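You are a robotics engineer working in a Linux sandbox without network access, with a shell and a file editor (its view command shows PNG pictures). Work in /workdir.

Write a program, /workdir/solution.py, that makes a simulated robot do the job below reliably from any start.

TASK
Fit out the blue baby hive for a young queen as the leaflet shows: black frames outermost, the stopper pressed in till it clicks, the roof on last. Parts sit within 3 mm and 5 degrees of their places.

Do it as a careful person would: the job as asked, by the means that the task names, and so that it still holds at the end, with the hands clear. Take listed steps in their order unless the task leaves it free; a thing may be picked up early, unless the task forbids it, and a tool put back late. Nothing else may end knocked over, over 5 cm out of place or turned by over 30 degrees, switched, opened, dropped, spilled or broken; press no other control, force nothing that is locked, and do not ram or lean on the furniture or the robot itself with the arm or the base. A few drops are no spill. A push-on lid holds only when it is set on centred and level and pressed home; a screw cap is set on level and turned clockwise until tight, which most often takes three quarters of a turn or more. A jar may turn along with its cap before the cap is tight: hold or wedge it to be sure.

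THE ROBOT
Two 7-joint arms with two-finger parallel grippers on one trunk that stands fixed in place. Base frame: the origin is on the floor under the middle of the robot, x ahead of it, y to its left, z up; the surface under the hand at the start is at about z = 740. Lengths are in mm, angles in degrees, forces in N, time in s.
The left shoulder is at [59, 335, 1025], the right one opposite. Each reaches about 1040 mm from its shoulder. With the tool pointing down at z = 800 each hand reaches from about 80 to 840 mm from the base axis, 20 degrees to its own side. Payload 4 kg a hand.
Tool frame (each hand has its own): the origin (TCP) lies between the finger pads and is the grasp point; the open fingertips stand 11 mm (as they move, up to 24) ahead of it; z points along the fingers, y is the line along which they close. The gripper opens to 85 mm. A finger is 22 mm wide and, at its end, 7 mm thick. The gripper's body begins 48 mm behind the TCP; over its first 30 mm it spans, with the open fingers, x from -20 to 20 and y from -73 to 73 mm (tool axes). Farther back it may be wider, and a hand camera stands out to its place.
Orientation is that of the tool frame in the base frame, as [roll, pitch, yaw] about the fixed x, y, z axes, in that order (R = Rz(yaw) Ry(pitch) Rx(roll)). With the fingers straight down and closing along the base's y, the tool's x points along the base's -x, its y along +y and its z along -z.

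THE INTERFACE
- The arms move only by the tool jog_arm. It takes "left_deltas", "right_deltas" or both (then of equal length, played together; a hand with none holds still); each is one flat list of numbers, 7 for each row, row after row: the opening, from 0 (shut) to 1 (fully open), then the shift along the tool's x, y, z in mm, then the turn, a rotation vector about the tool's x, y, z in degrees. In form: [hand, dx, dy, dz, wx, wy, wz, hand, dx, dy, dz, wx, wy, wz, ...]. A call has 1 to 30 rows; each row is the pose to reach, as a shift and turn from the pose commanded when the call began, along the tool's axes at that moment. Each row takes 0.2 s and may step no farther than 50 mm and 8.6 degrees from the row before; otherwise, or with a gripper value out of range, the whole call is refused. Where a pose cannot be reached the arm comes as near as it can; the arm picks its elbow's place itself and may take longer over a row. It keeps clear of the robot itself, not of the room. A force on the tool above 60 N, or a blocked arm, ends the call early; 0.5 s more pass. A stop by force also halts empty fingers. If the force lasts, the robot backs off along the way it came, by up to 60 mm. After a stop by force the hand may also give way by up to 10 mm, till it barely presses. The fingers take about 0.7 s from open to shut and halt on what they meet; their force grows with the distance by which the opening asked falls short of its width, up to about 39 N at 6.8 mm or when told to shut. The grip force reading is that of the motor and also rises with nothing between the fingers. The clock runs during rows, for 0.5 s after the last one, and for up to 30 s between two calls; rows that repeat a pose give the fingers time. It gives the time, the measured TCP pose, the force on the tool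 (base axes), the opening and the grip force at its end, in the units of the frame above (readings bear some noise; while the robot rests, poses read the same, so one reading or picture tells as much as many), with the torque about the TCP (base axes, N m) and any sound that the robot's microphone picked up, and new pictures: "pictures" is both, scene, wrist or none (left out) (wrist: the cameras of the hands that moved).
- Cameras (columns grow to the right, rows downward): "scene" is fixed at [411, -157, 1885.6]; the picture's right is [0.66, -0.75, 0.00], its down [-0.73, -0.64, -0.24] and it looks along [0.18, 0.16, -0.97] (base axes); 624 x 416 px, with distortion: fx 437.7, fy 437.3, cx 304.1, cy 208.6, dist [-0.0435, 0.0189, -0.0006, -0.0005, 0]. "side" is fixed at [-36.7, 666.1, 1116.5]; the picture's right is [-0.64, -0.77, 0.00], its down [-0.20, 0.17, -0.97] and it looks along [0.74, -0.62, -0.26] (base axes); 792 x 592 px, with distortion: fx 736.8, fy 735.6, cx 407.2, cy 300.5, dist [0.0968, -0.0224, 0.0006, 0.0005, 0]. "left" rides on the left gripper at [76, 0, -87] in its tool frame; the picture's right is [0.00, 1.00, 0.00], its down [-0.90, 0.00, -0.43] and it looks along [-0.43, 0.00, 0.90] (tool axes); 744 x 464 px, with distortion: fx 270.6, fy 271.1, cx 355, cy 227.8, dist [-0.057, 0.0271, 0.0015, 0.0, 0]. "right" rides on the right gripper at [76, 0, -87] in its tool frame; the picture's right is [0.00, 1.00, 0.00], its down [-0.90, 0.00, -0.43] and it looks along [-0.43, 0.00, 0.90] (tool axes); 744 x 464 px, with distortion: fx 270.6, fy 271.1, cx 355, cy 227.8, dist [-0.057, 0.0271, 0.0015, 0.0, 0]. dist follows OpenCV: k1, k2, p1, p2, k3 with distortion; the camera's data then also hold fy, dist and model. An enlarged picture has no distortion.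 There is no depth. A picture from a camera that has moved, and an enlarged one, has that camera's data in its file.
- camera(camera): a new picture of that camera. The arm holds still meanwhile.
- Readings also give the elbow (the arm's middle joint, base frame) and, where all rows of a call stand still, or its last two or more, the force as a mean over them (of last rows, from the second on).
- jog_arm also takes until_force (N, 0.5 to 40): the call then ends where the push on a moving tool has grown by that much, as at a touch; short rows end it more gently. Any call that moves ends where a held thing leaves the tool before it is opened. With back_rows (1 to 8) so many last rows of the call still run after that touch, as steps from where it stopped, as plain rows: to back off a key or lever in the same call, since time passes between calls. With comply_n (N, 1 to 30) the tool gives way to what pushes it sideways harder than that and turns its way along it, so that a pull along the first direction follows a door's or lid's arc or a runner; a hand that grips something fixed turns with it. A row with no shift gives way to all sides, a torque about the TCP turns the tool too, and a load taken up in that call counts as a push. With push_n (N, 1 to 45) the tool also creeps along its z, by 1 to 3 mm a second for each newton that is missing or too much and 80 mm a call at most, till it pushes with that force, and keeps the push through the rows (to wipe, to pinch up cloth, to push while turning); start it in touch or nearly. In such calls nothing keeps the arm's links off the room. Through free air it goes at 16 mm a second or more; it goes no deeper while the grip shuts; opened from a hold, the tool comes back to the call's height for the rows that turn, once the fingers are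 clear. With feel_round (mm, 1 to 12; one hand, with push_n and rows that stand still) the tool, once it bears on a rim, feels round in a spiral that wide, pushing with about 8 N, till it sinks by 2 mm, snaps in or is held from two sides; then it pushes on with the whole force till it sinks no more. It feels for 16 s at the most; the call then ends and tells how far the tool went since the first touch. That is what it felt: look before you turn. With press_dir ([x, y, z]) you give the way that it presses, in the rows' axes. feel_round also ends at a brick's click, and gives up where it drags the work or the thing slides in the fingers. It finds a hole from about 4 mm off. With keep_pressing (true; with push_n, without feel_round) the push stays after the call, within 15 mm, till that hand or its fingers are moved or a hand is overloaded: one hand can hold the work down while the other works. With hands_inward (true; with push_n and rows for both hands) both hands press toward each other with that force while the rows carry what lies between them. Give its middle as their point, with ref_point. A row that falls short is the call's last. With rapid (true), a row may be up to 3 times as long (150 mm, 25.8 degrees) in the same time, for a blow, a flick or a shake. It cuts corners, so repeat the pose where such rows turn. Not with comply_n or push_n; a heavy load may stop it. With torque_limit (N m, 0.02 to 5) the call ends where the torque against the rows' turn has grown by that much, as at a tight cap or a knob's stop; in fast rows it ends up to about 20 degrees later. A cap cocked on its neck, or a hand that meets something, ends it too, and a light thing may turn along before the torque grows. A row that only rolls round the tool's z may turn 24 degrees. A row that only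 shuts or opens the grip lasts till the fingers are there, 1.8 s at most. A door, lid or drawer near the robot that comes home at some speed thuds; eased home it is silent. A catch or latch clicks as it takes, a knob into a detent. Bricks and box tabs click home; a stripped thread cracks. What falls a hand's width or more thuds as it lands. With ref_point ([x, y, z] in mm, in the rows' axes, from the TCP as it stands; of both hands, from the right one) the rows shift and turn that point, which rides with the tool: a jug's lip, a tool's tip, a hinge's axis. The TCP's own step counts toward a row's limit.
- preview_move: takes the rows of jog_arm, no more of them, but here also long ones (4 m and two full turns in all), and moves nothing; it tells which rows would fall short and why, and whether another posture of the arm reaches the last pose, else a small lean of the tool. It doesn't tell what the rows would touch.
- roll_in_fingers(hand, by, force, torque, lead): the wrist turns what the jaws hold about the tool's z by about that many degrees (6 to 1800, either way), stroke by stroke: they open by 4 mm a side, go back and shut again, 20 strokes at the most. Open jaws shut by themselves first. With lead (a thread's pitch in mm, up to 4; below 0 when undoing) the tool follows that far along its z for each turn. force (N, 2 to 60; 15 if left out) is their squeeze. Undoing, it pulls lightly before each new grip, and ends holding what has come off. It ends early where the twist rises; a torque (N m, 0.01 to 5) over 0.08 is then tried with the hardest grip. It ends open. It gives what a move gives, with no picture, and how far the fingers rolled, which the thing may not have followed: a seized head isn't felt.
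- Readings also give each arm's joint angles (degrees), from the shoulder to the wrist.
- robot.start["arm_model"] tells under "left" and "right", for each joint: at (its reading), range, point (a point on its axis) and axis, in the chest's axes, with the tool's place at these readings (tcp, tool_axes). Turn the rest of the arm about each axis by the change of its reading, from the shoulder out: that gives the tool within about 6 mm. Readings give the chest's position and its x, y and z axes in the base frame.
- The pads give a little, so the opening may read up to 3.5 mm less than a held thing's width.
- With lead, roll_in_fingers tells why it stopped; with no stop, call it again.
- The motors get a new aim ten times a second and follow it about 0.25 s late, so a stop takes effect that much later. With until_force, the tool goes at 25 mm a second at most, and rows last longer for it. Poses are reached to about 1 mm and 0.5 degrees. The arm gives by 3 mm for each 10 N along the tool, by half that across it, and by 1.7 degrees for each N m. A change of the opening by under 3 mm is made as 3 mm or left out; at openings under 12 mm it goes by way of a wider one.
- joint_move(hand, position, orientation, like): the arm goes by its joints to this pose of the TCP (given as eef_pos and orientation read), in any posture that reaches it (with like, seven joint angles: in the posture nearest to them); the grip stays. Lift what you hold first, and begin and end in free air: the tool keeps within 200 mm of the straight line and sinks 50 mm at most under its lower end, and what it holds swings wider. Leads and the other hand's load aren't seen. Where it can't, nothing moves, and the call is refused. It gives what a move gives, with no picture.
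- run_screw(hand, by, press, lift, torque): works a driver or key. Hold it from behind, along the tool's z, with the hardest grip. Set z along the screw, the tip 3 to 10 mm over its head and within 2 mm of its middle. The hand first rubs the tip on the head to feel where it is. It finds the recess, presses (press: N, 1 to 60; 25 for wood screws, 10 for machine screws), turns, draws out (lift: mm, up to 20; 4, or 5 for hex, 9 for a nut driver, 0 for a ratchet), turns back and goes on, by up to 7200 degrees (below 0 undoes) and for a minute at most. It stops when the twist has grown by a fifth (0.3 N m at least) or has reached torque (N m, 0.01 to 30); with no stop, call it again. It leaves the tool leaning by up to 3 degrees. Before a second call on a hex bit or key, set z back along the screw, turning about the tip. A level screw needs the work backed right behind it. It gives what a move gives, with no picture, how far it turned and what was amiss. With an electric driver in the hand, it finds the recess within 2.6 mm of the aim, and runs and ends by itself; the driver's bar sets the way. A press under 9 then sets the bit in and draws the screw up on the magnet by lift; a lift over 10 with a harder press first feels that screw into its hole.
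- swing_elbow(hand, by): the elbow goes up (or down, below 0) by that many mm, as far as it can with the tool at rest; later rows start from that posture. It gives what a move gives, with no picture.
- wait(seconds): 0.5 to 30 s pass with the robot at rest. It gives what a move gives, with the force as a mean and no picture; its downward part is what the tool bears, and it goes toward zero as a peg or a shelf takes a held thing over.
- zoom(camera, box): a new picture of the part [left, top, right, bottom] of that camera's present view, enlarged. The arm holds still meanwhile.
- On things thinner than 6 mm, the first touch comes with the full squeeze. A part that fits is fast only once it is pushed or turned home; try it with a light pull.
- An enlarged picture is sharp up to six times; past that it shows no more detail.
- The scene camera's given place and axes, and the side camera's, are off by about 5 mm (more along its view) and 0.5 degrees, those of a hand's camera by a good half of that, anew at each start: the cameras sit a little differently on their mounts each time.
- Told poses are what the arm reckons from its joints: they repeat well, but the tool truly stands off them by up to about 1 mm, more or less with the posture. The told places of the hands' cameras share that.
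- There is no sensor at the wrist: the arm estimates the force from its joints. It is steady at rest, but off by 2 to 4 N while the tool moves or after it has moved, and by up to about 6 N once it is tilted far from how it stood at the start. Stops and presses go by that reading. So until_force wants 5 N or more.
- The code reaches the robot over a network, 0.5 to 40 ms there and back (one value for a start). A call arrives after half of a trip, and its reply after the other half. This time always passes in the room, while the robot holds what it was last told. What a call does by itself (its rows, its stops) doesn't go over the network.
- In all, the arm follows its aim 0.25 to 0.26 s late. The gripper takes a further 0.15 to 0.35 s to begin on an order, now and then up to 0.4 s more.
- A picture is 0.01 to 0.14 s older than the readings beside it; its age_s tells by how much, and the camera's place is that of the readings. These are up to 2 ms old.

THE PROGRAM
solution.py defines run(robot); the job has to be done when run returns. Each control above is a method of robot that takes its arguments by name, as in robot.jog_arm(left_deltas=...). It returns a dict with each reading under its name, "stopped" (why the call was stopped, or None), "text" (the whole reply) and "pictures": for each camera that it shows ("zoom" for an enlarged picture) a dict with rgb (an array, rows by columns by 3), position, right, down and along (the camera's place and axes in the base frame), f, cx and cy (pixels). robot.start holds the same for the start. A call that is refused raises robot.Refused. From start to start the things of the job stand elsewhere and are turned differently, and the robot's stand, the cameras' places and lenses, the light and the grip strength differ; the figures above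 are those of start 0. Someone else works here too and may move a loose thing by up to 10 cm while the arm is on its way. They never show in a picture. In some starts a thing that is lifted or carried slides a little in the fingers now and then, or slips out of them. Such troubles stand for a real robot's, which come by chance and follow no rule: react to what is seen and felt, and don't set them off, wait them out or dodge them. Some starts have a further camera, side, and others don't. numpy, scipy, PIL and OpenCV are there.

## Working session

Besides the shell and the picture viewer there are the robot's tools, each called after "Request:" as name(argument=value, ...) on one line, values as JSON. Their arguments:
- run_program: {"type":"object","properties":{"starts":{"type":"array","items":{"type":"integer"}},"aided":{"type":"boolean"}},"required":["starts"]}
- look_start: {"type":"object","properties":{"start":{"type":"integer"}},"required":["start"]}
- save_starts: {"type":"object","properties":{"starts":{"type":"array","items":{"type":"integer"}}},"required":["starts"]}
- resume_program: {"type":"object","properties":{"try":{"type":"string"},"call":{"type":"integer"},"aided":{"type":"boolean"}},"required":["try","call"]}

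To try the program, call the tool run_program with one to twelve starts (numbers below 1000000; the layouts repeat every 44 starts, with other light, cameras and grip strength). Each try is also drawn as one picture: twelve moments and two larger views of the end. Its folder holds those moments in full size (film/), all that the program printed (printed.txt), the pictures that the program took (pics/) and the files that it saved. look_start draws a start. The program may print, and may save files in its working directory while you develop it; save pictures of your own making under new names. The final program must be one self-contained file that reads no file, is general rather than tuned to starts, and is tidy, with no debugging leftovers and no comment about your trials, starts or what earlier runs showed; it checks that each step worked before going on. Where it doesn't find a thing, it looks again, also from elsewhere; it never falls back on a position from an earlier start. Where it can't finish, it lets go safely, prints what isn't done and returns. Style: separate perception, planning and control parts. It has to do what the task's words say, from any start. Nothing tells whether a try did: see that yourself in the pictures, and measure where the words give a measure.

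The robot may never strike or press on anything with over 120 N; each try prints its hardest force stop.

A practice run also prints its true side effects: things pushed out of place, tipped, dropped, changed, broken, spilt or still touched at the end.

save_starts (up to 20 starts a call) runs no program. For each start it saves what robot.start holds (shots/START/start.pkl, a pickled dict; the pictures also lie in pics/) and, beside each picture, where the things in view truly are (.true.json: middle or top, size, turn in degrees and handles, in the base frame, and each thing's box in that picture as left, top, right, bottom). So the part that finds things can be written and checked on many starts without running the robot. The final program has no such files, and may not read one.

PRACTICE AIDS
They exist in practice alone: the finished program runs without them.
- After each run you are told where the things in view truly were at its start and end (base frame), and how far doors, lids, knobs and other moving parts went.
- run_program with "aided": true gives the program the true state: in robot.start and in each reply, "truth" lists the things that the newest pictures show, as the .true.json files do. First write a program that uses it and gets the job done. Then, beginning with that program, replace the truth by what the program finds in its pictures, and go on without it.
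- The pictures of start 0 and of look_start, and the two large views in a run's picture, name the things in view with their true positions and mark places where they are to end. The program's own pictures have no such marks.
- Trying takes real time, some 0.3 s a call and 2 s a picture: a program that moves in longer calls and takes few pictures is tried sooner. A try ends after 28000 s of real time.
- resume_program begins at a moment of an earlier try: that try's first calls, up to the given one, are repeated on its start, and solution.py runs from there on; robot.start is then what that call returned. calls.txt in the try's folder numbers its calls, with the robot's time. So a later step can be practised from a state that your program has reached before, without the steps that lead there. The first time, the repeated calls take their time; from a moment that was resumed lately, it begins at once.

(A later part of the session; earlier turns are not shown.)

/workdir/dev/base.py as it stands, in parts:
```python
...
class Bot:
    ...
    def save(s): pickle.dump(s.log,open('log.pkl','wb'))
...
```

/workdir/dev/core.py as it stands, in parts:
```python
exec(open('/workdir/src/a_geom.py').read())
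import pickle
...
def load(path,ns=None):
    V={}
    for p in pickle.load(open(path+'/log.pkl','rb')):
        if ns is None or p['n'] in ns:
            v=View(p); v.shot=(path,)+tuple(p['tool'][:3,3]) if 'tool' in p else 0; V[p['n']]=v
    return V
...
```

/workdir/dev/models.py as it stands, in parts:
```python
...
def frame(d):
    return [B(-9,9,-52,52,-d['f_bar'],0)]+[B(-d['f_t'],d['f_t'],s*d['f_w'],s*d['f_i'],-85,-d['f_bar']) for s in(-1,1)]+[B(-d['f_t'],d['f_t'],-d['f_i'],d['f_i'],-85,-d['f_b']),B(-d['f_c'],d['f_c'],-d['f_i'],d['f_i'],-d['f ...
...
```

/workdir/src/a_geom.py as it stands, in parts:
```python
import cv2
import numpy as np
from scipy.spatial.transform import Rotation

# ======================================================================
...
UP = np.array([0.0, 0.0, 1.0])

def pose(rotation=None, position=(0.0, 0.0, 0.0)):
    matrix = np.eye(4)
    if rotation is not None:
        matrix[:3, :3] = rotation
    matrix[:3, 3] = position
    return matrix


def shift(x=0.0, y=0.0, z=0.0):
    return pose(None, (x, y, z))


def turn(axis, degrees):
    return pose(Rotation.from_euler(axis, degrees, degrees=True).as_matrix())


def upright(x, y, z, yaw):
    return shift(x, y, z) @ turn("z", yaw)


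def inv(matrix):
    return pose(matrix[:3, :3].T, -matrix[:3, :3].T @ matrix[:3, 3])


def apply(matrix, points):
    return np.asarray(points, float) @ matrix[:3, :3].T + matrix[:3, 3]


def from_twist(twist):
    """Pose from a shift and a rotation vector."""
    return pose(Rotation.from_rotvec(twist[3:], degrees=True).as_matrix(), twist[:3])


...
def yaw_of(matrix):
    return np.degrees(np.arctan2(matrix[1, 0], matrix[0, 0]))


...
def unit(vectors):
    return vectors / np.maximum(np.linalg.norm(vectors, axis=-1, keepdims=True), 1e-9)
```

View /workdir/m.png

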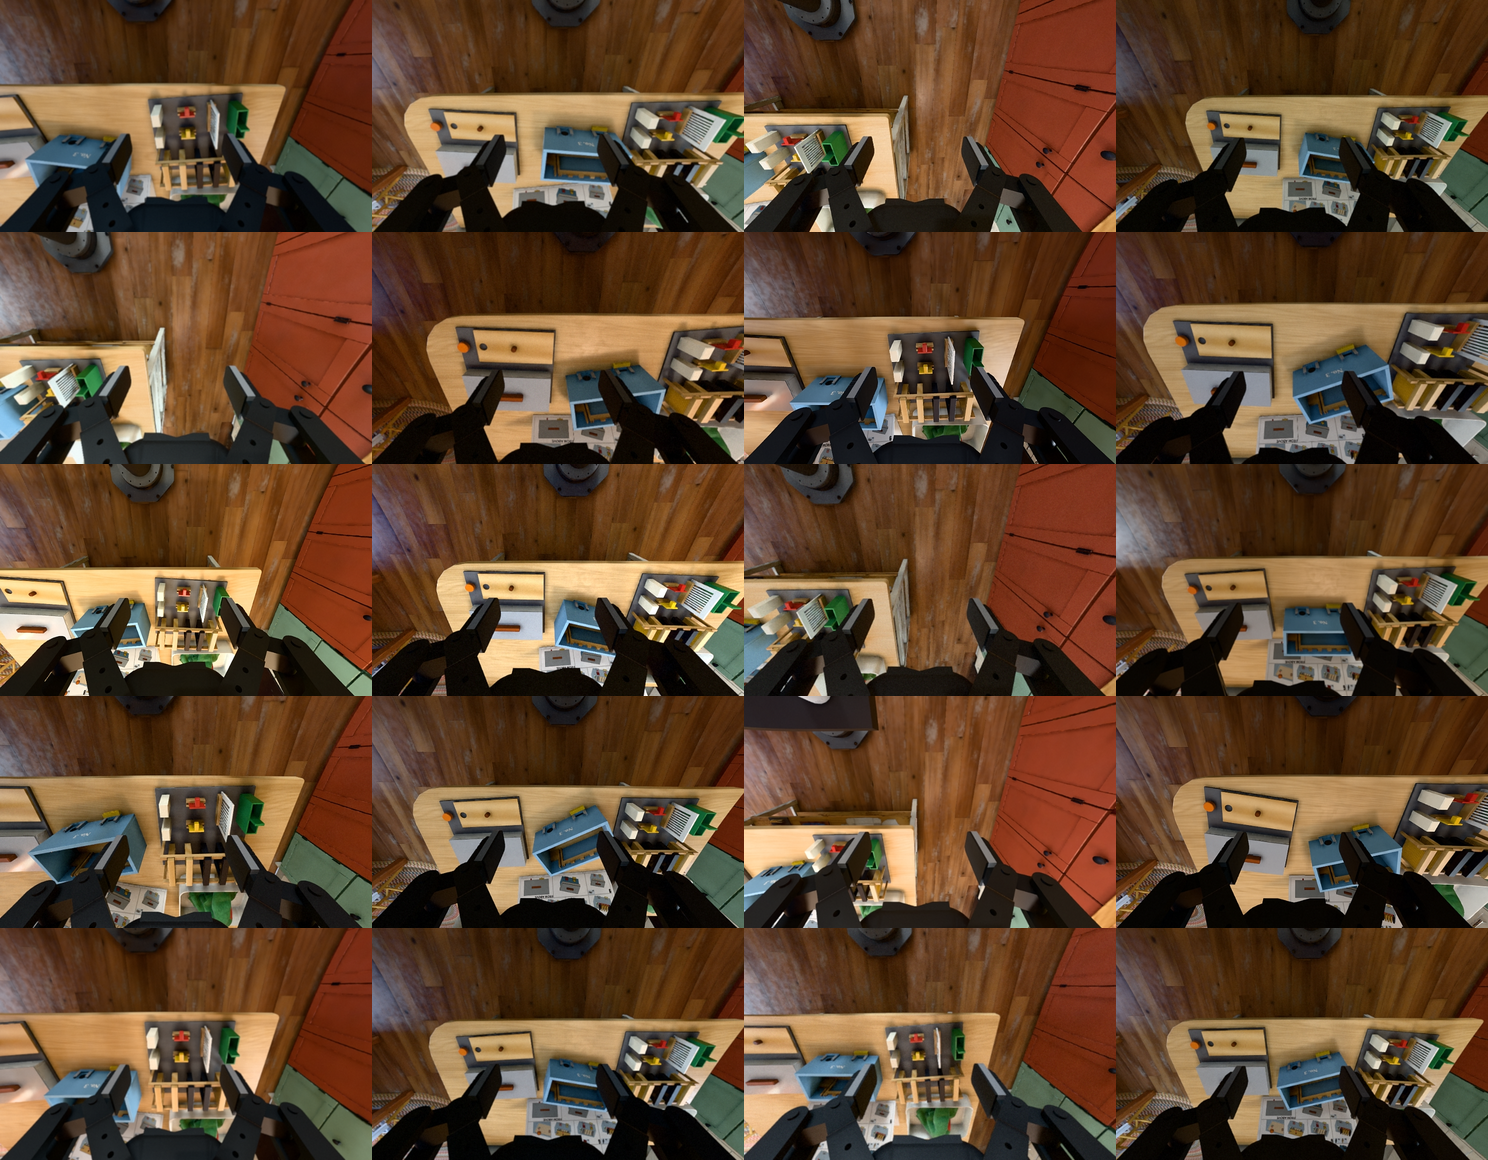

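```bash
cd /workdir; python3 - <<'E'
s=open('src/a_geom.py').read()
s=s.replace('''import cv2
import numpy as np
from scipy.spatial.transform import Rotation
''','''"""Fits out the baby hive in the order of its leaflet.

Every part is found and measured by fitting its shape to the pictures of the
hand cameras. One hand works while the other watches from the side.
"""
from dataclasses import dataclass
from itertools import product

import cv2
import numpy as np
from scipy.spatial import ConvexHull
from scipy.spatial.transform import Rotation
''')
open('src/a_geom.py','w').write(s)
E
cat > src/b_shape.py <<'E'


# ======================================================================
# Shapes: unions of convex solids
# ======================================================================

@dataclass
class Solid:
    corners: np.ndarray
    colour: str = ""


def block(xs, ys, zs, colour="", bevel=0.0):
    """A box, with all its edges bevelled on request."""
    corners = np.array(list(product(xs, ys, zs)), float)
    if bevel:
        inward = np.sign(corners.mean(0) - corners) * bevel
        corners = np.concatenate([corners + inward * (1 - axis) for axis in np.eye(3)])
    return Solid(corners, colour)


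def stack(levels, colour=""):
    """The hull of level rectangles, each given as (xs, ys, z)."""
    corners = [(x, y, z) for xs, ys, z in levels for x in xs for y in ys]
    return Solid(np.array(corners, float), colour)


def ring(radius, z, x=0.0, sides=32):
    angles = np.arange(sides) * 2 * np.pi / sides
    return np.c_[x + radius * np.cos(angles), radius * np.sin(angles), np.full(sides, z)]


def turned(profile, colour=""):
    """A round solid from pairs of radius and height."""
    return Solid(np.concatenate([ring(radius, z) for radius, z in profile]), colour)


def both(half):
    return (-half, half)


def mirrored(side, *values):
    return tuple(side * value for value in values)


class Shape:
    """Solids, with points sampled along their edges and on their faces."""

    def __init__(self, solids, lines=(), spacing=3.0):
        self.solids = solids
        self.hulls = [ConvexHull(solid.corners) for solid in solids]
        planes = [np.unique(hull.equations.round(5), axis=0) for hull in self.hulls]
        self.first_plane = np.cumsum([0] + [len(group) for group in planes[:-1]])
        self.planes = np.concatenate(planes).astype(np.float32)
        self.corners = np.concatenate([solid.corners for solid in solids])
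        self.low, self.high = self.corners.min(0), self.corners.max(0)
        self.centre = (self.low + self.high) / 2
        self.radius = np.linalg.norm(self.high - self.centre)
        self.box = np.array(list(product(*zip(self.low, self.high))))
        self.spacing = spacing
        self._sample_edges(lines)
        self._sample_faces()

    def distance(self, points):
        """Distance of points from the shape: negative inside, too small off corners."""
        heights = np.asarray(points, np.float32) @ self.planes[:, :3].T + self.planes[:, 3]
        return np.maximum.reduceat(heights, self.first_plane, axis=1).min(1)

    def hides(self, points, eye, skin=0.15):
        """Which of the points the shape hides from the eye."""
        rays = eye - points
        share = np.clip(((self.centre - points) * rays).sum(1) / (rays * rays).sum(1), 0, 1)
        near = np.linalg.norm(points + share[:, None] * rays - self.centre, axis=1) < self.radius
        hidden = np.zeros(len(points), bool)
        if near.any():
            normals, offsets = self.planes[:, :3], self.planes[:, 3] + np.float32(skin)
            start = points[near].astype(np.float32) @ normals.T + offsets
            end = normals @ eye.astype(np.float32) + offsets
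            with np.errstate(divide="ignore", invalid="ignore"):
                crossing = start / (start - end)
            enter = np.where(start > 0, np.where(end > 0, 2, crossing), 0)
            leave = np.where((end > 0) & (start <= 0), crossing, 1)
            hidden[near] = (np.maximum.reduceat(enter, self.first_plane, axis=1)
                            < np.minimum.reduceat(leave, self.first_plane, axis=1)).any(1)
        return hidden

    def _along(self, first, second):
        count = max(1, round(np.linalg.norm(second - first) / self.spacing))
        return first + ((np.arange(count) + 0.5) / count)[:, None] * (second - first)

    def _sample_edges(self, lines):
        rows, colours = [], []
        for solid, hull in zip(self.solids, self.hulls):
            for face, neighbours in enumerate(hull.neighbors):
                for corner, other in enumerate(neighbours):
                    normals = hull.equations[[face, other], :3]
                    if other < face or normals[0] @ normals[1] > 0.9995:
                        continue
                    first, second = solid.corners[np.delete(hull.simplices[face], corner)]
                    for point in self._along(first, second):
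                        rows.append((point, unit(second - first), *normals))
                        colours.append(solid.colour)
        points, _, first, second = np.array(rows).transpose(1, 0, 2)
        cosine = (first * second).sum(1, keepdims=True)
        into_first, into_second = unit(cosine * first - second), unit(cosine * second - first)
        first_covered, second_covered, buried = (
            self.distance(points + 0.3 * way) < 0
            for way in (first + into_first, second + into_second, first + second))
        convex = ~(first_covered | second_covered | buried)
        concave = buried & (first_covered ^ second_covered)
        kept = np.flatnonzero(convex | concave)
        rows, colours = [rows[i] for i in kept], [colours[i] for i in kept]
        concave = list(concave[kept])
        for line in lines:
            for first, second in zip(line[:-1], line[1:]):
                for point in self._along(first, second):
                    rows.append((point, unit(second - first), UP, UP))
                    colours.append("")
                    concave.append(True)
        self.edge, self.tangent, self.first, self.second = np.array(rows).transpose(1, 0, 2)
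        self.edge_colour, self.concave = np.array(colours), np.array(concave)
        self.sharp = (self.first * self.second).sum(1) < 0.85

    def _sample_faces(self, count=400):
        triangles = np.concatenate([s.corners[h.simplices] for s, h in zip(self.solids, self.hulls)])
        normals = np.concatenate([hull.equations[:, :3] for hull in self.hulls])
        colours = np.repeat([s.colour for s in self.solids], [len(h.simplices) for h in self.hulls])
        sides = triangles[:, 1:] - triangles[:, :1]
        areas = np.linalg.norm(np.cross(sides[:, 0], sides[:, 1]), axis=1)
        random = np.random.default_rng(0)
        picks = random.choice(len(areas), count, p=areas / areas.sum())
        points = (random.dirichlet(np.ones(3), count)[:, :, None] * triangles[picks]).sum(1)
        free = self.distance(points + 0.3 * normals[picks]) > 0
        self.face, self.face_colour = points[free], colours[picks][free]
E
cat > src/c_kit.py <<'E'


# ======================================================================
# The kit and the gripper. Each part's origin is the middle of its foot;
# the hive's x runs to the right along its front wall, its y to the back.
# ======================================================================

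TABLE_Z = 740.0
BOARD_THICKNESS = 8.0
RIM_Z = 115.0
NOTCH_X = (-95.0, -59.0, -23.0, 13.0, 49.0)
GUIDE_X = 59.0
FEED_HOLE_X = 94.0
RACK_X = (-100.0, -50.0, 0.0, 50.0, 100.0)
RACK_Y = 78.0


def hive_shape():
    solids = [block(both(116), both(53), (0, 10))]
    gaps = [-116.0] + [x + half for x in NOTCH_X for half in both(9.7)] + [65.0]
    posts = ((65.0, 71.7), (76.7, 83.5))
    for side in (-1, 1):
        rail = mirrored(side, 46, 53)
        solids += [block(both(126), mirrored(side, 53, 63), (0, RIM_Z), "blue"),
                   block(mirrored(side, 116, 126), both(53), (0, RIM_Z), "blue"),
                   block((-116, 65), rail, (83, 95)),
                   block((83.5, 116), mirrored(side, 45, 53), (10, 60))]
        teeth = [(xs, 95, 103) for xs in zip(gaps[::2], gaps[1::2])]
        for (left, right), foot, top in teeth + [(xs, 10, 104) for xs in posts]:
            solids.append(stack([((left, right), rail, foot), ((left, right), rail, 99),
                                 ((left + 2, right - 2), rail, top)]))
    for x in both(GUIDE_X):
        solids.append(block((x - 27, x + 27), (-71.6, -63), (0, 11)))
        for side in (-1, 1):
            solids += [block((x + side * 21, x + side * 27), (-71.6, -63), (11, 41.5)),
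                       block((x + side * 16, x + side * 21), (-71.6, -68), (11, 39.5))]
    solids.append(block((-GUIDE_X - 27, -GUIDE_X + 27), (-85, -71.6), (0, 11), "yellow"))
    return Shape(solids, spacing=4.0)


def comb_board_shape():
    solids = [block(both(140), both(145), (0, BOARD_THICKNESS), "black", bevel=1.5)]
    for side in (-1, 1):
        rail = (RACK_Y + side * 46, RACK_Y + side * 54)
        solids.append(block(both(130), rail, (81, 93.5), "wood"))
        solids += [block(mirrored(end, 122, 130), rail, (8, 81), "wood") for end in (-1, 1)]
        solids.append(block((-45 + side * 2.5, -45 + side * 8.5), (-120, -40), (8, 28), "wood"))
        solids += [block((5, 51), (y + side * 2.5, y + side * 8.5), (8, 26), "wood")
                   for y in (-34, -104)]
    return Shape(solids, spacing=4.0)


def frame_shape(colour, sheet):
    return Shape([block(both(9), both(52), (75, 85), colour, bevel=0.6),
                  block(both(9), (-42.4, -36.4), (0, 75), colour),
                  block(both(9), (36.4, 42.4), (0, 75), colour),
                  block(both(9), both(36.4), (0, 6), colour),
                  block(both(sheet), both(36.4), (6, 75))])


def feeder_shape():
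    solids = [block(both(12), both(41), (0, 3), "green"),
              block(both(12), both(3), (3, 70), "green"),
              block(both(11.2), both(3), (70, 96), "green", bevel=0.6)]
    for side in (-1, 1):
        solids += [block(mirrored(side, 12, 15), both(44), (0, 70), "green"),
                   block(both(12), mirrored(side, 41, 44), (0, 70), "green")]
    return Shape(solids, spacing=2.5)


def fondant_shape():
    inner, outer = (both(9), both(16)), (both(10.5), both(17.5))
    levels = [(*inner, 0), (*outer, 1.5), (*outer, 70.5), (*inner, 72)]
    return Shape([stack(levels, "cream")], spacing=2.0)


def slide_shape(colour):
    return Shape([block(both(20), both(2), (0, 52), colour),
                  block(both(6), (-24, -1), (40, 52), colour, bevel=1.0)], spacing=1.5)


def cover_shape():
    hole = ring(11.8, 6, FEED_HOLE_X)
    return Shape([block(both(115), both(52), (0, 6), "wood"),
                  turned([(8, 6), (8, 20.5), (6.5, 22)], "brown")],
                 lines=[np.r_[hole, hole[:1]]])


def roof_shape():
    solids = [block(both(136), both(73), (34, 40), "grey"),
              block(both(50), both(9), (39, 58), "brown", bevel=1.8)]
    for side in (-1, 1):
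        solids += [block(both(135.6), mirrored(side, 64.6, 72.6), (0, 34), "grey"),
                   block(mirrored(side, 127.6, 135.6), both(64.6), (0, 34), "grey")]
    return Shape(solids, spacing=4.0)


HIVE = hive_shape()
COMB_BOARD = comb_board_shape()
EXCLUDER = Shape([block(both(2), both(52), (0, 96), "white")])
FEEDER = feeder_shape()
FONDANT = fondant_shape()
COMB_FRAME = frame_shape("wood", 7.5)
BLACK_FRAME = frame_shape("black", 1.5)
ENTRANCE_SLIDE = slide_shape("yellow")
VENT_SLIDE = slide_shape("red")
COVER = cover_shape()
STOPPER = Shape([turned([(10.5, 0), (11.6, 1.2), (11.6, 6)], "orange"),
                 turned([(16, 6), (16, 16.5), (14.5, 18)], "orange")], spacing=2.0)
ROOF = roof_shape()


def finger_reach(width):
    """How far the fingertips stand ahead of the TCP at an opening."""
    return 24.0 - 13.0 * (max(width - 10.0, 0.0) / 75.0) ** 2


@lru_cache(maxsize=None)
def gripper_shape(width):
    """The gripper and the wrist behind it, in the tool frame."""
    pad, tip = width / 2, finger_reach(width)
    solids = [turned([(38, -72), (45, -150), (45, -330)]),
              block((60, 92), both(22), (-122, -93))]
    for side in (-1, 1):
        solids += [
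            block(both(11), mirrored(side, pad, pad + 7), (tip - 37.5, tip)),
            block(both(7.5), mirrored(side, pad + 7, pad + 13.5), (tip - 40, tip - 6)),
            stack([(both(19.5), mirrored(side, pad + 1, pad + 14), tip - 38),
                   (both(19.5), mirrored(side, 5, 20), -78)]),
            stack([(both(14), mirrored(side, pad + 14, pad + 30), tip - 43),
                   (both(14), mirrored(side, pad + 14, pad + 34), tip - 51),
                   (both(14), mirrored(side, 40, 66 + width / 12), -60),
                   (both(14), mirrored(side, 25, 66 + width / 12), -80)])]
    return Shape(solids)


@dataclass(eq=False)
class Thing:
    name: str
    shape: Shape
    pose: np.ndarray = None

    def points(self, local):
        return apply(self.pose, local)

    def middle(self):
        return self.points(self.shape.centre)
E
sed -i 's/^from itertools import product/from functools import lru_cache\nfrom itertools import product/' src/a_geom.py
cat > src/d_vision.py <<'E'


# ======================================================================
# Perception
# ======================================================================

# Ranges of log(red / green), log(blue / green) and brightness.
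COLOURS = {
    "blue": ((-1.4, -0.12), (0.05, 0.8), (15, 255)),
    "green": ((-2.5, -0.35), (-2.0, -0.1), (15, 255)),
    "red": ((0.85, 3.0), (-0.7, 0.4), (35, 255)),
    "orange": ((0.42, 1.1), (-3.0, -0.9), (45, 255)),
    "yellow": ((0.0, 0.4), (-3.0, -0.85), (45, 255)),
    "brown": ((0.35, 1.2), (-1.0, -0.05), (20, 220)),
    "wood": ((0.08, 0.55), (-1.5, -0.25), (45, 255)),
    "cream": ((-0.1, 0.14), (-0.4, 0.04), (80, 255)),
    "white": ((-0.16, 0.12), (-0.2, 0.12), (80, 255)),
    "grey": ((-0.14, 0.16), (-0.16, 0.16), (55, 255)),
    "black": ((-0.3, 0.35), (-0.25, 0.45), (0, 115)),
}


def colour_match(rgb, colour):
    """How well pixels fit a named colour, from 0 to 1."""
    logs = np.log(np.asarray(rgb, np.float32) + 8)
    values = (logs[..., 0] - logs[..., 1], logs[..., 2] - logs[..., 1], rgb.max(-1))
    miss = sum((np.maximum(np.maximum(low - value, value - high), 0) / scale) ** 2
               for value, (low, high), scale in zip(values, COLOURS[colour], (0.07, 0.1, 25)))
    return np.exp(-miss)


def camera_pose(picture):
    left, _, right = np.linalg.svd(np.c_[picture["right"], picture["down"], picture["along"]])
    return pose(left @ right, picture["position"])


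class View:
    """An undistorted picture, its camera's pose, and the grippers as they stood."""

    def __init__(self, picture, correction, grippers):
        self.image = picture["rgb"].astype(np.float32)
        self.size = np.array(self.image.shape[1::-1])
        self.told = camera_pose(picture)
        self.pose = self.told @ correction
        self.focal = picture["f"]
        self.principal = np.array([picture["cx"], picture["cy"]])
        self.grippers = grippers

    @property
    def eye(self):
        return self.pose[:3, 3]

    def pixels(self, local):
        return local[..., :2] / np.maximum(local[..., 2:], 1.0) * self.focal + self.principal

    def project(self, points):
        return self.pixels(apply(inv(self.pose), points))

    def sample(self, pixels):
        return cv2.remap(self.image, pixels.astype(np.float32), None, cv2.INTER_LINEAR,
                         borderMode=cv2.BORDER_REPLICATE)

    def sees(self, points, things):
        """Which points lie in the picture with none of the things before them."""
        local = apply(inv(self.pose), points)
        pixels = self.pixels(local)
        seen = (local[:, 2] > 20) & (pixels > 4).all(1) & (pixels < self.size - 5).all(1)
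        for thing in list(things) + self.grippers:
            index, back = np.flatnonzero(seen), inv(thing.pose)
            skin = -1.0 if thing in self.grippers else 0.15
            seen[index] = ~thing.shape.hides(apply(back, points[index]), apply(back, self.eye), skin)
        return seen


class Outline:
    """The edges of one thing that one view should show."""

    def __init__(self, view, thing, others, most=700):
        self.view, self.thing = view, thing
        shape = thing.shape
        rays = unit(apply(inv(thing.pose), view.eye) - shape.edge)
        first, second = (rays * shape.first).sum(1), (rays * shape.second).sum(1)
        border = (first * second < 0) & ~shape.concave
        crease = (np.minimum(first, second) > 0.08) & shape.sharp & ~shape.concave
        across = abs((rays * shape.tangent).sum(1)) < 0.97
        index = np.flatnonzero((border | crease | shape.concave) & across)
        blockers = [thing] + [other for other in others if other is not thing]
        index = index[view.sees(thing.points(shape.edge[index]), blockers)]
        self.length = len(index) * shape.spacing
        if len(index) > most:
            index = index[np.linspace(0, len(index) - 1, most).astype(int)]
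        self.points, self.tangents = shape.edge[index], shape.tangent[index]
        self.outward = unit(shape.first + shape.second)[index]
        self.colours = np.where(border[index], shape.edge_colour[index], "")
        bevel = (shape.first * shape.second).sum(1) > 0.5
        self.weights = np.where(border, 1.0, np.where(shape.concave | bevel, 0.25, 0.6))[index]

    def linearise(self):
        """Projects the points; finds how they move along their normals in the picture."""
        view = self.view
        to_camera = inv(view.pose) @ self.thing.pose
        local = apply(to_camera, self.points)
        self.pixels = view.pixels(local)
        along = unit(view.pixels(apply(to_camera, self.points + 0.1 * self.tangents)) - self.pixels)
        normals = along[:, ::-1] * (-1, 1)
        outward = view.pixels(apply(to_camera, self.points + 0.1 * self.outward)) - self.pixels
        self.normals = normals * np.where((normals * outward).sum(1) < 0, -1, 1)[:, None]
        depth = local[:, 2:]
        slope = np.c_[self.normals, -(self.normals * local[:, :2]).sum(1, keepdims=True) / depth]
        slope *= view.focal / depth
        own = slope @ to_camera[:3, :3]
        arms = self.points - self.thing.shape.centre
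        self.by_thing = np.c_[own, np.radians(np.cross(arms, own))]
        self.by_camera = -np.c_[slope, np.radians(np.cross(local, slope))]
        self.scale = view.focal / np.median(depth)

    def scan(self, reach):
        """Strength and exact offset of the picture's edges within reach pixels of each point."""
        offsets = np.arange(-reach - 4, reach + 5.0)
        line = self.pixels[:, None] + offsets[:, None] * self.normals[:, None]
        along = self.normals[:, None, ::-1] * (-1, 1)
        profile = sum(self.view.sample(line + step * along) for step in (-2.4, -1.2, 0, 1.2, 2.4)) / 5
        slope = np.linalg.norm(profile[:, 4:-2] - profile[:, 2:-4], axis=2)
        before, here, after = slope[:, :-2], slope[:, 1:-1], slope[:, 2:]
        contrast = here / (profile[:, 4:-4].mean(2) + 45)
        strength = np.where((here >= before) & (here > after), contrast ** 2 / (contrast ** 2 + 0.008), 0)
        for colour in set(self.colours) - {""}:
            rows = self.colours == colour
            strength[rows] *= 0.35 + 0.65 * colour_match(profile[rows, 1:-7], colour)
        exact = 0.5 * (before - after) / np.minimum(before - 2 * here + after, -1e-6)
        return strength, offsets[4:-4] + np.clip(exact, -0.5, 0.5)

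    def nearest(self, millimetres):
        """Strength and offset of the most likely edge near each point, and the reach used."""
        reach = max(2, round(millimetres * self.scale))
        strength, offsets = self.scan(reach)
        best = (strength * np.exp(-(offsets / reach) ** 2)).argmax(1)
        rows = np.arange(len(best))
        return strength[rows, best], offsets[rows, best], reach


def outlines(views, thing, others, most=700):
    found = [Outline(view, thing, others, most) for view in views]
    return [outline for outline in found if len(outline.points) >= 4]


def nudge(thing, twist):
    """Shifts a thing along its own axes and turns it about its middle."""
    middle = shift(*thing.shape.centre)
    thing.pose = thing.pose @ middle @ from_twist(twist) @ inv(middle)


def snap(views, thing, others, spread, crowd=1500):
    """Moves a thing, by up to about twice the spread, to where its edges fit best."""
    spread = np.asarray(spread, float)
    parts = outlines(views, thing, others, most=220)
    if not parts:
        return
    scans = []
    for part in parts:
        part.linearise()
        reach = int(np.clip(2.2 * np.linalg.norm(part.by_thing * spread, axis=1).max(), 4, 110))
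        scans.append((part.scan(reach)[0].astype(np.float32), reach))
    total = sum(part.weights.sum() for part in parts)
    random = np.random.default_rng(1)
    tries = random.normal(size=(crowd, 6))
    tries[0] = 0
    extent = max(spread[:3].max(), np.radians(spread[3:].max()) * thing.shape.radius * 0.6)
    for share in (0.3, 0.2, 0.13, 0.08, 0.05):
        score = -0.006 * (tries ** 2).sum(1)
        for part, (strength, reach) in zip(parts, scans):
            blur = max(0.8, share * extent * part.scale)
            table = cv2.dilate(strength, np.ones((1, 2 * round(blur * 0.7) + 1), np.uint8))
            table = cv2.GaussianBlur(table, (2 * round(2 * blur) + 1, 1), 0.7 * blur)
            table = np.pad(table, ((0, 0), (1, 1)))
            columns = np.rint((tries * spread) @ part.by_thing.T).astype(int) + reach + 1
            score += table[np.arange(len(table)), np.clip(columns, 0, 2 * reach + 2)] @ part.weights / total
        best = tries[np.argsort(-score)[:crowd // 30]]
        tries = np.repeat(best, 30, axis=0) + share * random.normal(size=(30 * len(best), 6))
        tries[::30] = best
    nudge(thing, best[0] * spread)


def refine(views, spreads, others, slack, mount=None, reaches=(1.5, 1.2, 1.0, 0.8, 0.8)):
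    """Least squares fit of things to the edges in views.

    spreads tells how far each thing may be off, and slack how far each view's camera. With
    mount, the views share a further error of that spread, which is returned.
    """
    things = list(spreads)
    parts = [part for thing in things for part in outlines(views, thing, others)]
    shared = mount if mount is not None else np.full(6, 1e-4)
    prior = 1 / np.concatenate([spreads[thing] for thing in things] + list(slack) + [shared]) ** 2
    state = np.zeros(len(prior))
    starts = [view.pose for view in views]
    for millimetres in reaches:
        normal, gradient = np.diag(prior), -prior * state
        for part in parts:
            part.linearise()
            strength, offsets, reach = part.nearest(millimetres)
            weights = 0.6 * part.weights * strength / (1 + (offsets / max(0.7, reach / 3.5)) ** 2) ** 2
            first = 6 * things.index(part.thing)
            second = 6 * (len(things) + views.index(part.view))
            columns = np.r_[first:first + 6, second:second + 6, len(state) - 6:len(state)]
            jacobian = np.c_[part.by_thing, part.by_camera, part.by_camera]
            normal[np.ix_(columns, columns)] += jacobian.T @ (jacobian * weights[:, None])
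            gradient[columns] += jacobian.T @ (weights * offsets)
        step = np.linalg.solve(normal, gradient)
        state += step
        for thing, twist in zip(things, step.reshape(-1, 6)):
            nudge(thing, twist)
        for view, start, twist in zip(views, starts, state.reshape(-1, 6)[len(things):]):
            view.pose = start @ from_twist(state[-6:] + twist)
    return state[-6:]


@dataclass
class Evidence:
    """How well a thing's pose is borne out: by edges, by colour, and by how many mm of edge."""
    edges: float
    colour: float
    length: float

    @property
    def score(self):
        return self.edges * (0.25 + 0.75 * self.colour) * min(1.0, self.length / 60)

    def __bool__(self):
        return bool(self.edges > 0.42 and self.colour > 0.5 and self.length > 30)


def evidence(views, thing, others):
    parts = outlines(views, thing, others)
    found = total = 0.0
    for part in parts:
        part.linearise()
        strength, offsets, _ = part.nearest(1.0)
        found += part.weights @ (strength * (abs(offsets) < max(1.1, 0.55 * part.scale)))
        total += part.weights.sum()
    matches = []
    points, colours = thing.points(thing.shape.face), thing.shape.face_colour
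    for view in views:
        seen = view.sees(points, [thing] + [other for other in others if other is not thing])
        for colour in set(colours[seen]) - {""}:
            rgb = view.sample(view.project(points[seen & (colours == colour)])[None])[0]
            matches += list(colour_match(rgb, colour))
    return Evidence(found / max(total, 1e-9), float(np.mean(matches)) if matches else 1.0,
                    sum(part.length for part in parts))


def steady(views):
    """The slack of views whose cameras are taken as they are."""
    return [np.full(6, 1e-3) for _ in views]


def fit(views, thing, others, spread):
    """Fits one thing, starting from its present pose."""
    snap(views, thing, others, spread)
    snap(views, thing, others, np.minimum(spread, (1.5, 1.5, 1.5, 2, 2, 2)))
    refine(views, {thing: spread}, others, steady(views))
    return evidence(views, thing, others)


class PlanView:
    """A view redrawn as seen from straight above, true at one height."""

    STEP = 2.0

    def __init__(self, view, height, region):
        (x0, x1), (y0, y1) = region
        xs, ys = np.arange(x0, x1, self.STEP), np.arange(y0, y1, self.STEP)
        self.grid = np.stack([*np.meshgrid(xs, ys), np.full((len(ys), len(xs)), height)], -1)
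        coarse = self.grid[::4, ::4]
        seen = view.sees(coarse.reshape(-1, 3), []).reshape(coarse.shape[:2]).astype(np.float32)
        self.seen = cv2.resize(seen, (len(xs), len(ys)))
        self.image = view.sample(view.project(self.grid))
        level = self.image.mean(2, keepdims=True) + 45
        dx, dy = (cv2.Sobel(self.image, cv2.CV_32F, *order) / level / 4 for order in ((1, 0), (0, 1)))
        xx, yy, xy = (dx * dx).sum(2), (dy * dy).sum(2), (dx * dy).sum(2)
        self.edges = [self.seen * part / (xx + yy + 0.02) for part in (xx - yy, 2 * xy)]

    def correlate(self, image, points, weights):
        cells = np.rint(points[:, :2] / self.STEP).astype(int)
        half = abs(cells).max() + 1
        kernel = np.zeros((2 * half + 1, 2 * half + 1), np.float32)
        np.add.at(kernel, (cells[:, 1] + half, cells[:, 0] + half), weights)
        return cv2.filter2D(image, -1, kernel / len(points), borderType=cv2.BORDER_CONSTANT)


def top_pattern(shape, rest):
    """Edges and face points at the height that shows most of a resting shape from above."""
    eye = apply(inv(rest), UP * 1e4)
    edge, tangent = apply(rest, shape.edge), shape.tangent @ rest[:3, :3].T
    shown = ~shape.hides(shape.edge, eye, -0.0) | ~shape.hides(apply(inv(rest), edge + UP), eye)
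    shown &= shape.sharp & (abs(tangent[:, 2]) < 0.6)
    heights = edge[shown, 2]
    height = max(heights, key=lambda z: (abs(heights - z) < 2).sum() + z / 2)
    shown &= abs(edge[:, 2] - height) < 4
    low, high = edge[shown].min(0), edge[shown].max(0)
    cells = np.random.default_rng(2).uniform(low, high, (1500, 3))
    cells[:, 2] = height - 1
    local = apply(inv(rest), cells)
    inside = (shape.distance(local) < 0) & (shape.distance(apply(inv(rest), cells + 6 * UP)) > 0)
    colours = list(shape.edge_colour[shown])
    return height, edge[shown], tangent[shown], cells[inside], max(set(colours), key=colours.count)


def candidates(view, shape, rest, region, yaws, count):
    """Likely poses of a shape that rests as given, shifted and turned within a region."""
    height, edge, tangent, face, colour = top_pattern(shape, rest)
    plan = PlanView(view, height, region)
    coloured = (colour_match(plan.image, colour) * plan.seen).astype(np.float32)
    edges = [cv2.GaussianBlur(part, (0, 0), 0.9) for part in plan.edges]
    span = np.linalg.norm(edge[:, :2], axis=1).max()
    best, best_yaw = np.zeros(plan.seen.shape), np.zeros(plan.seen.shape)
    for yaw in np.arange(*yaws, min(12.0, np.degrees(4.0 / span))):
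        points = apply(turn("z", yaw), edge)
        doubled = 2 * (np.arctan2(tangent[:, 1], tangent[:, 0]) + np.radians(yaw + 90))
        score = (plan.correlate(edges[0], points, np.cos(doubled))
                 + plan.correlate(edges[1], points, np.sin(doubled)))
        score = np.maximum(score + 0.1, 0) * (0.1 + plan.correlate(coloured, apply(turn("z", yaw), face), 1))
        best_yaw[score > best] = yaw
        best = np.maximum(best, score)
    poses = []
    for _ in range(count):
        row, column = np.unravel_index(best.argmax(), best.shape)
        poses.append(upright(*plan.grid[row, column, :2], 0, best_yaw[row, column]) @ rest)
        best[max(row - 4, 0):row + 5, max(column - 4, 0):column + 5] = 0
    return poses
E
cat > dev/t1.py <<'E'
import time,pickle,sys,json,glob
t=time.time()
exec(''.join(open(f).read() for f in sorted(glob.glob('/workdir/src/[a-d]_*.py'))))
exec(open('/workdir/dev/show.py').read())
print('load',time.time()-t)
L={p['n']:p for p in pickle.load(open('/workdir/runs/004_start0/log.pkl','rb'))}
fix={'left':from_twist(np.array([0.11,1.86,-3.74,0.04,0.25,-0.04])),'right':from_twist(np.array([1.91,-1.62,-1.68,-0.12,0.09,-0.23]))}
def V(n):
    p=dict(L[n])
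    if 'dist' in p:
        K=np.array([[p['f'],0,p['cx']],[0,p['fy'],p['cy']],[0,0,1]]); K2=K.copy(); K2[1,1]=p['f']; p['rgb']=cv2.undistort(p['rgb'],K,p['dist'],None,K2)
    return View(p,fix[p['hand']],[Thing('g',gripper_shape(85),p['tool'])])
S=(4,4,1,.3,.3,4)
ims=[]
for n,items in((61,[('board',COMB_BOARD,740),('feeder',FEEDER,748),('fond',FONDANT,748),('yel',ENTRANCE_SLIDE,748),('red',VENT_SLIDE,748),('excl',EXCLUDER,748),('cf',COMB_FRAME,758),('bf',BLACK_FRAME,758)]),(46,[('roof',ROOF,748),('cover',COVER,748),('stop',STOPPER,748),('hive',HIVE,740)])):
    v=V(n); th=[]
    for name,sh,z in items:
        t=time.time(); c=candidates(v,sh,shift(0,0,z),((480,950),(-650,560)),(-180,0),4); t1=time.time()-t; r=[]
        for p in c:
            T=Thing(name,sh,p); e=fit([v],T,th[:1],S); r.append((e.score,T,e))
        r.sort(key=lambda x:-x[0]); th.append(r[0][1])
        print(name,'%.1f %.1f'%(t1,time.time()-t),[(T.pose[:3,3].round().tolist(),round(yaw_of(T.pose)),'%.2f %.2f %d'%(e.edges,e.colour,e.length)) for _,T,e in r[:3]])
    ims.append(overlay(v,th,th))
ims.append(overlay(V(39 ),th,th)); 
sheet(ims[:2],2)
E
cat > dev/show.py <<'E'
from PIL import Image
np.set_printoptions(suppress=True,linewidth=200)
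def overlay(v,things,others,gamma=.7,label=''):
    im=(255*(v.image/255)**gamma).astype(np.uint8)
    for t in things:
        o=Outline(v,t,others,5000)
        for u in np.round(v.project(t.points(o.points))).astype(int): im[u[1],u[0]]=(255,0,255); im[u[1],u[0]+1]=(255,0,255)
    if label: cv2.putText(im,label,(3,14),0,.5,(255,0,255))
    return im
def sheet(ims,cols=2,name='/workdir/m.png',sc=1):
    if sc!=1: ims=[cv2.resize(i,None,fx=sc,fy=sc,interpolation=cv2.INTER_AREA) for i in ims]
    rows=[ims[i:i+cols] for i in range(0,len(ims),cols)]
    W=Image.new('RGB',(max(sum(i.shape[1]+2 for i in r) for r in rows),sum(max(i.shape[0] for i in r)+2 for r in rows))); y=0
    for r in rows:
        x=0
        for i in r: W.paste(Image.fromarray(i),(x,y)); x+=i.shape[1]+2
        y+=max(i.shape[0] for i in r)+2
    W.save(name)
E
python3 dev/t1.py
```

```text
load 0.5824716091156006
board 3.1 3.3 [([676.0, 310.0, 740.0], -86, '0.49 0.71 5236'), ([676.0, 300.0, 740.0], -86, '0.42 0.72 5248'), ([675.0, 324.0, 740.0], -86, '0.42 0.70 5276')]
feeder 0.9 1.1 [([884.0, 379.0, 748.0], 0, '0.22 0.37 975'), ([884.0, 349.0, 748.0], 0, '0.23 0.31 1025'), ([883.0, 393.0, 749.0], 180, '0.26 0.23 1062')]
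fond 0.3 0.4 [([681.0, 331.0, 749.0], -86, '0.32 0.86 220'), ([688.0, 246.0, 748.0], -77, '0.35 0.59 296'), ([684.0, 286.0, 748.0], -85, '0.44 0.41 220')]
yel 0.5 0.7 [([640.0, 279.0, 748.0], -85, '0.91 0.99 202'), ([753.0, 211.0, 748.0], -175, '0.37 0.82 417'), ([767.0, 212.0, 748.0], -175, '0.30 0.84 424')]
red 0.6 0.7 [([571.0, 274.0, 748.0], -85, '0.59 0.25 310'), ([566.0, 273.0, 748.0], -65, '0.31 0.32 307'), ([572.0, 268.0, 749.0], -111, '0.32 0.26 292')]
excl 0.9 1.0 [([850.0, 361.0, 748.0], 180, '0.56 0.68 381'), ([850.0, 363.0, 747.0], 180, '0.55 0.67 384'), ([849.0, 371.0, 749.0], -180, '0.56 0.63 387')]
cf 0.9 1.1 [([756.0, 266.0, 760.0], -85, '0.69 1.00 1152'), ([746.0, 415.0, 758.0], -85, '0.60 0.99 1170'), ([553.0, 276.0, 758.0], 180, '0.29 0.73 1230')]
bf 0.9 1.1 [([752.0, 316.0, 759.0], -86, '0.72 0.95 552'), ([749.0, 366.0, 757.0], -86, '0.63 0.79 1089'), ([748.0, 366.0, 758.0], -85, '0.56 0.77 1116')]
roof 2.5 2.8 [([750.0, -353.0, 748.0], -85, '0.75 1.00 2312'), ([750.0, -353.0, 748.0], -85, '0.75 0.99 2312'), ([750.0, -353.0, 748.0], -85, '0.74 1.00 2312')]
cover 2.6 2.8 [([592.0, -342.0, 748.0], -85, '0.82 0.99 1092'), ([592.0, -343.0, 748.0], -85, '0.77 0.98 1101'), ([592.0, -342.0, 748.0], -85, '0.77 0.99 1092')]
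stop 0.3 0.4 [([606.0, -493.0, 749.0], -120, '0.76 0.58 232'), ([491.0, -126.0, 747.0], -130, '0.27 0.88 272'), ([494.0, -145.0, 749.0], -166, '0.23 0.84 274')]
hive 2.4 2.7 [([752.0, -48.0, 740.0], -99, '0.79 0.98 3064'), ([753.0, -46.0, 739.0], -99, '0.79 0.98 3024'), ([753.0, -48.0, 740.0], -99, '0.79 0.98 3072')]
```

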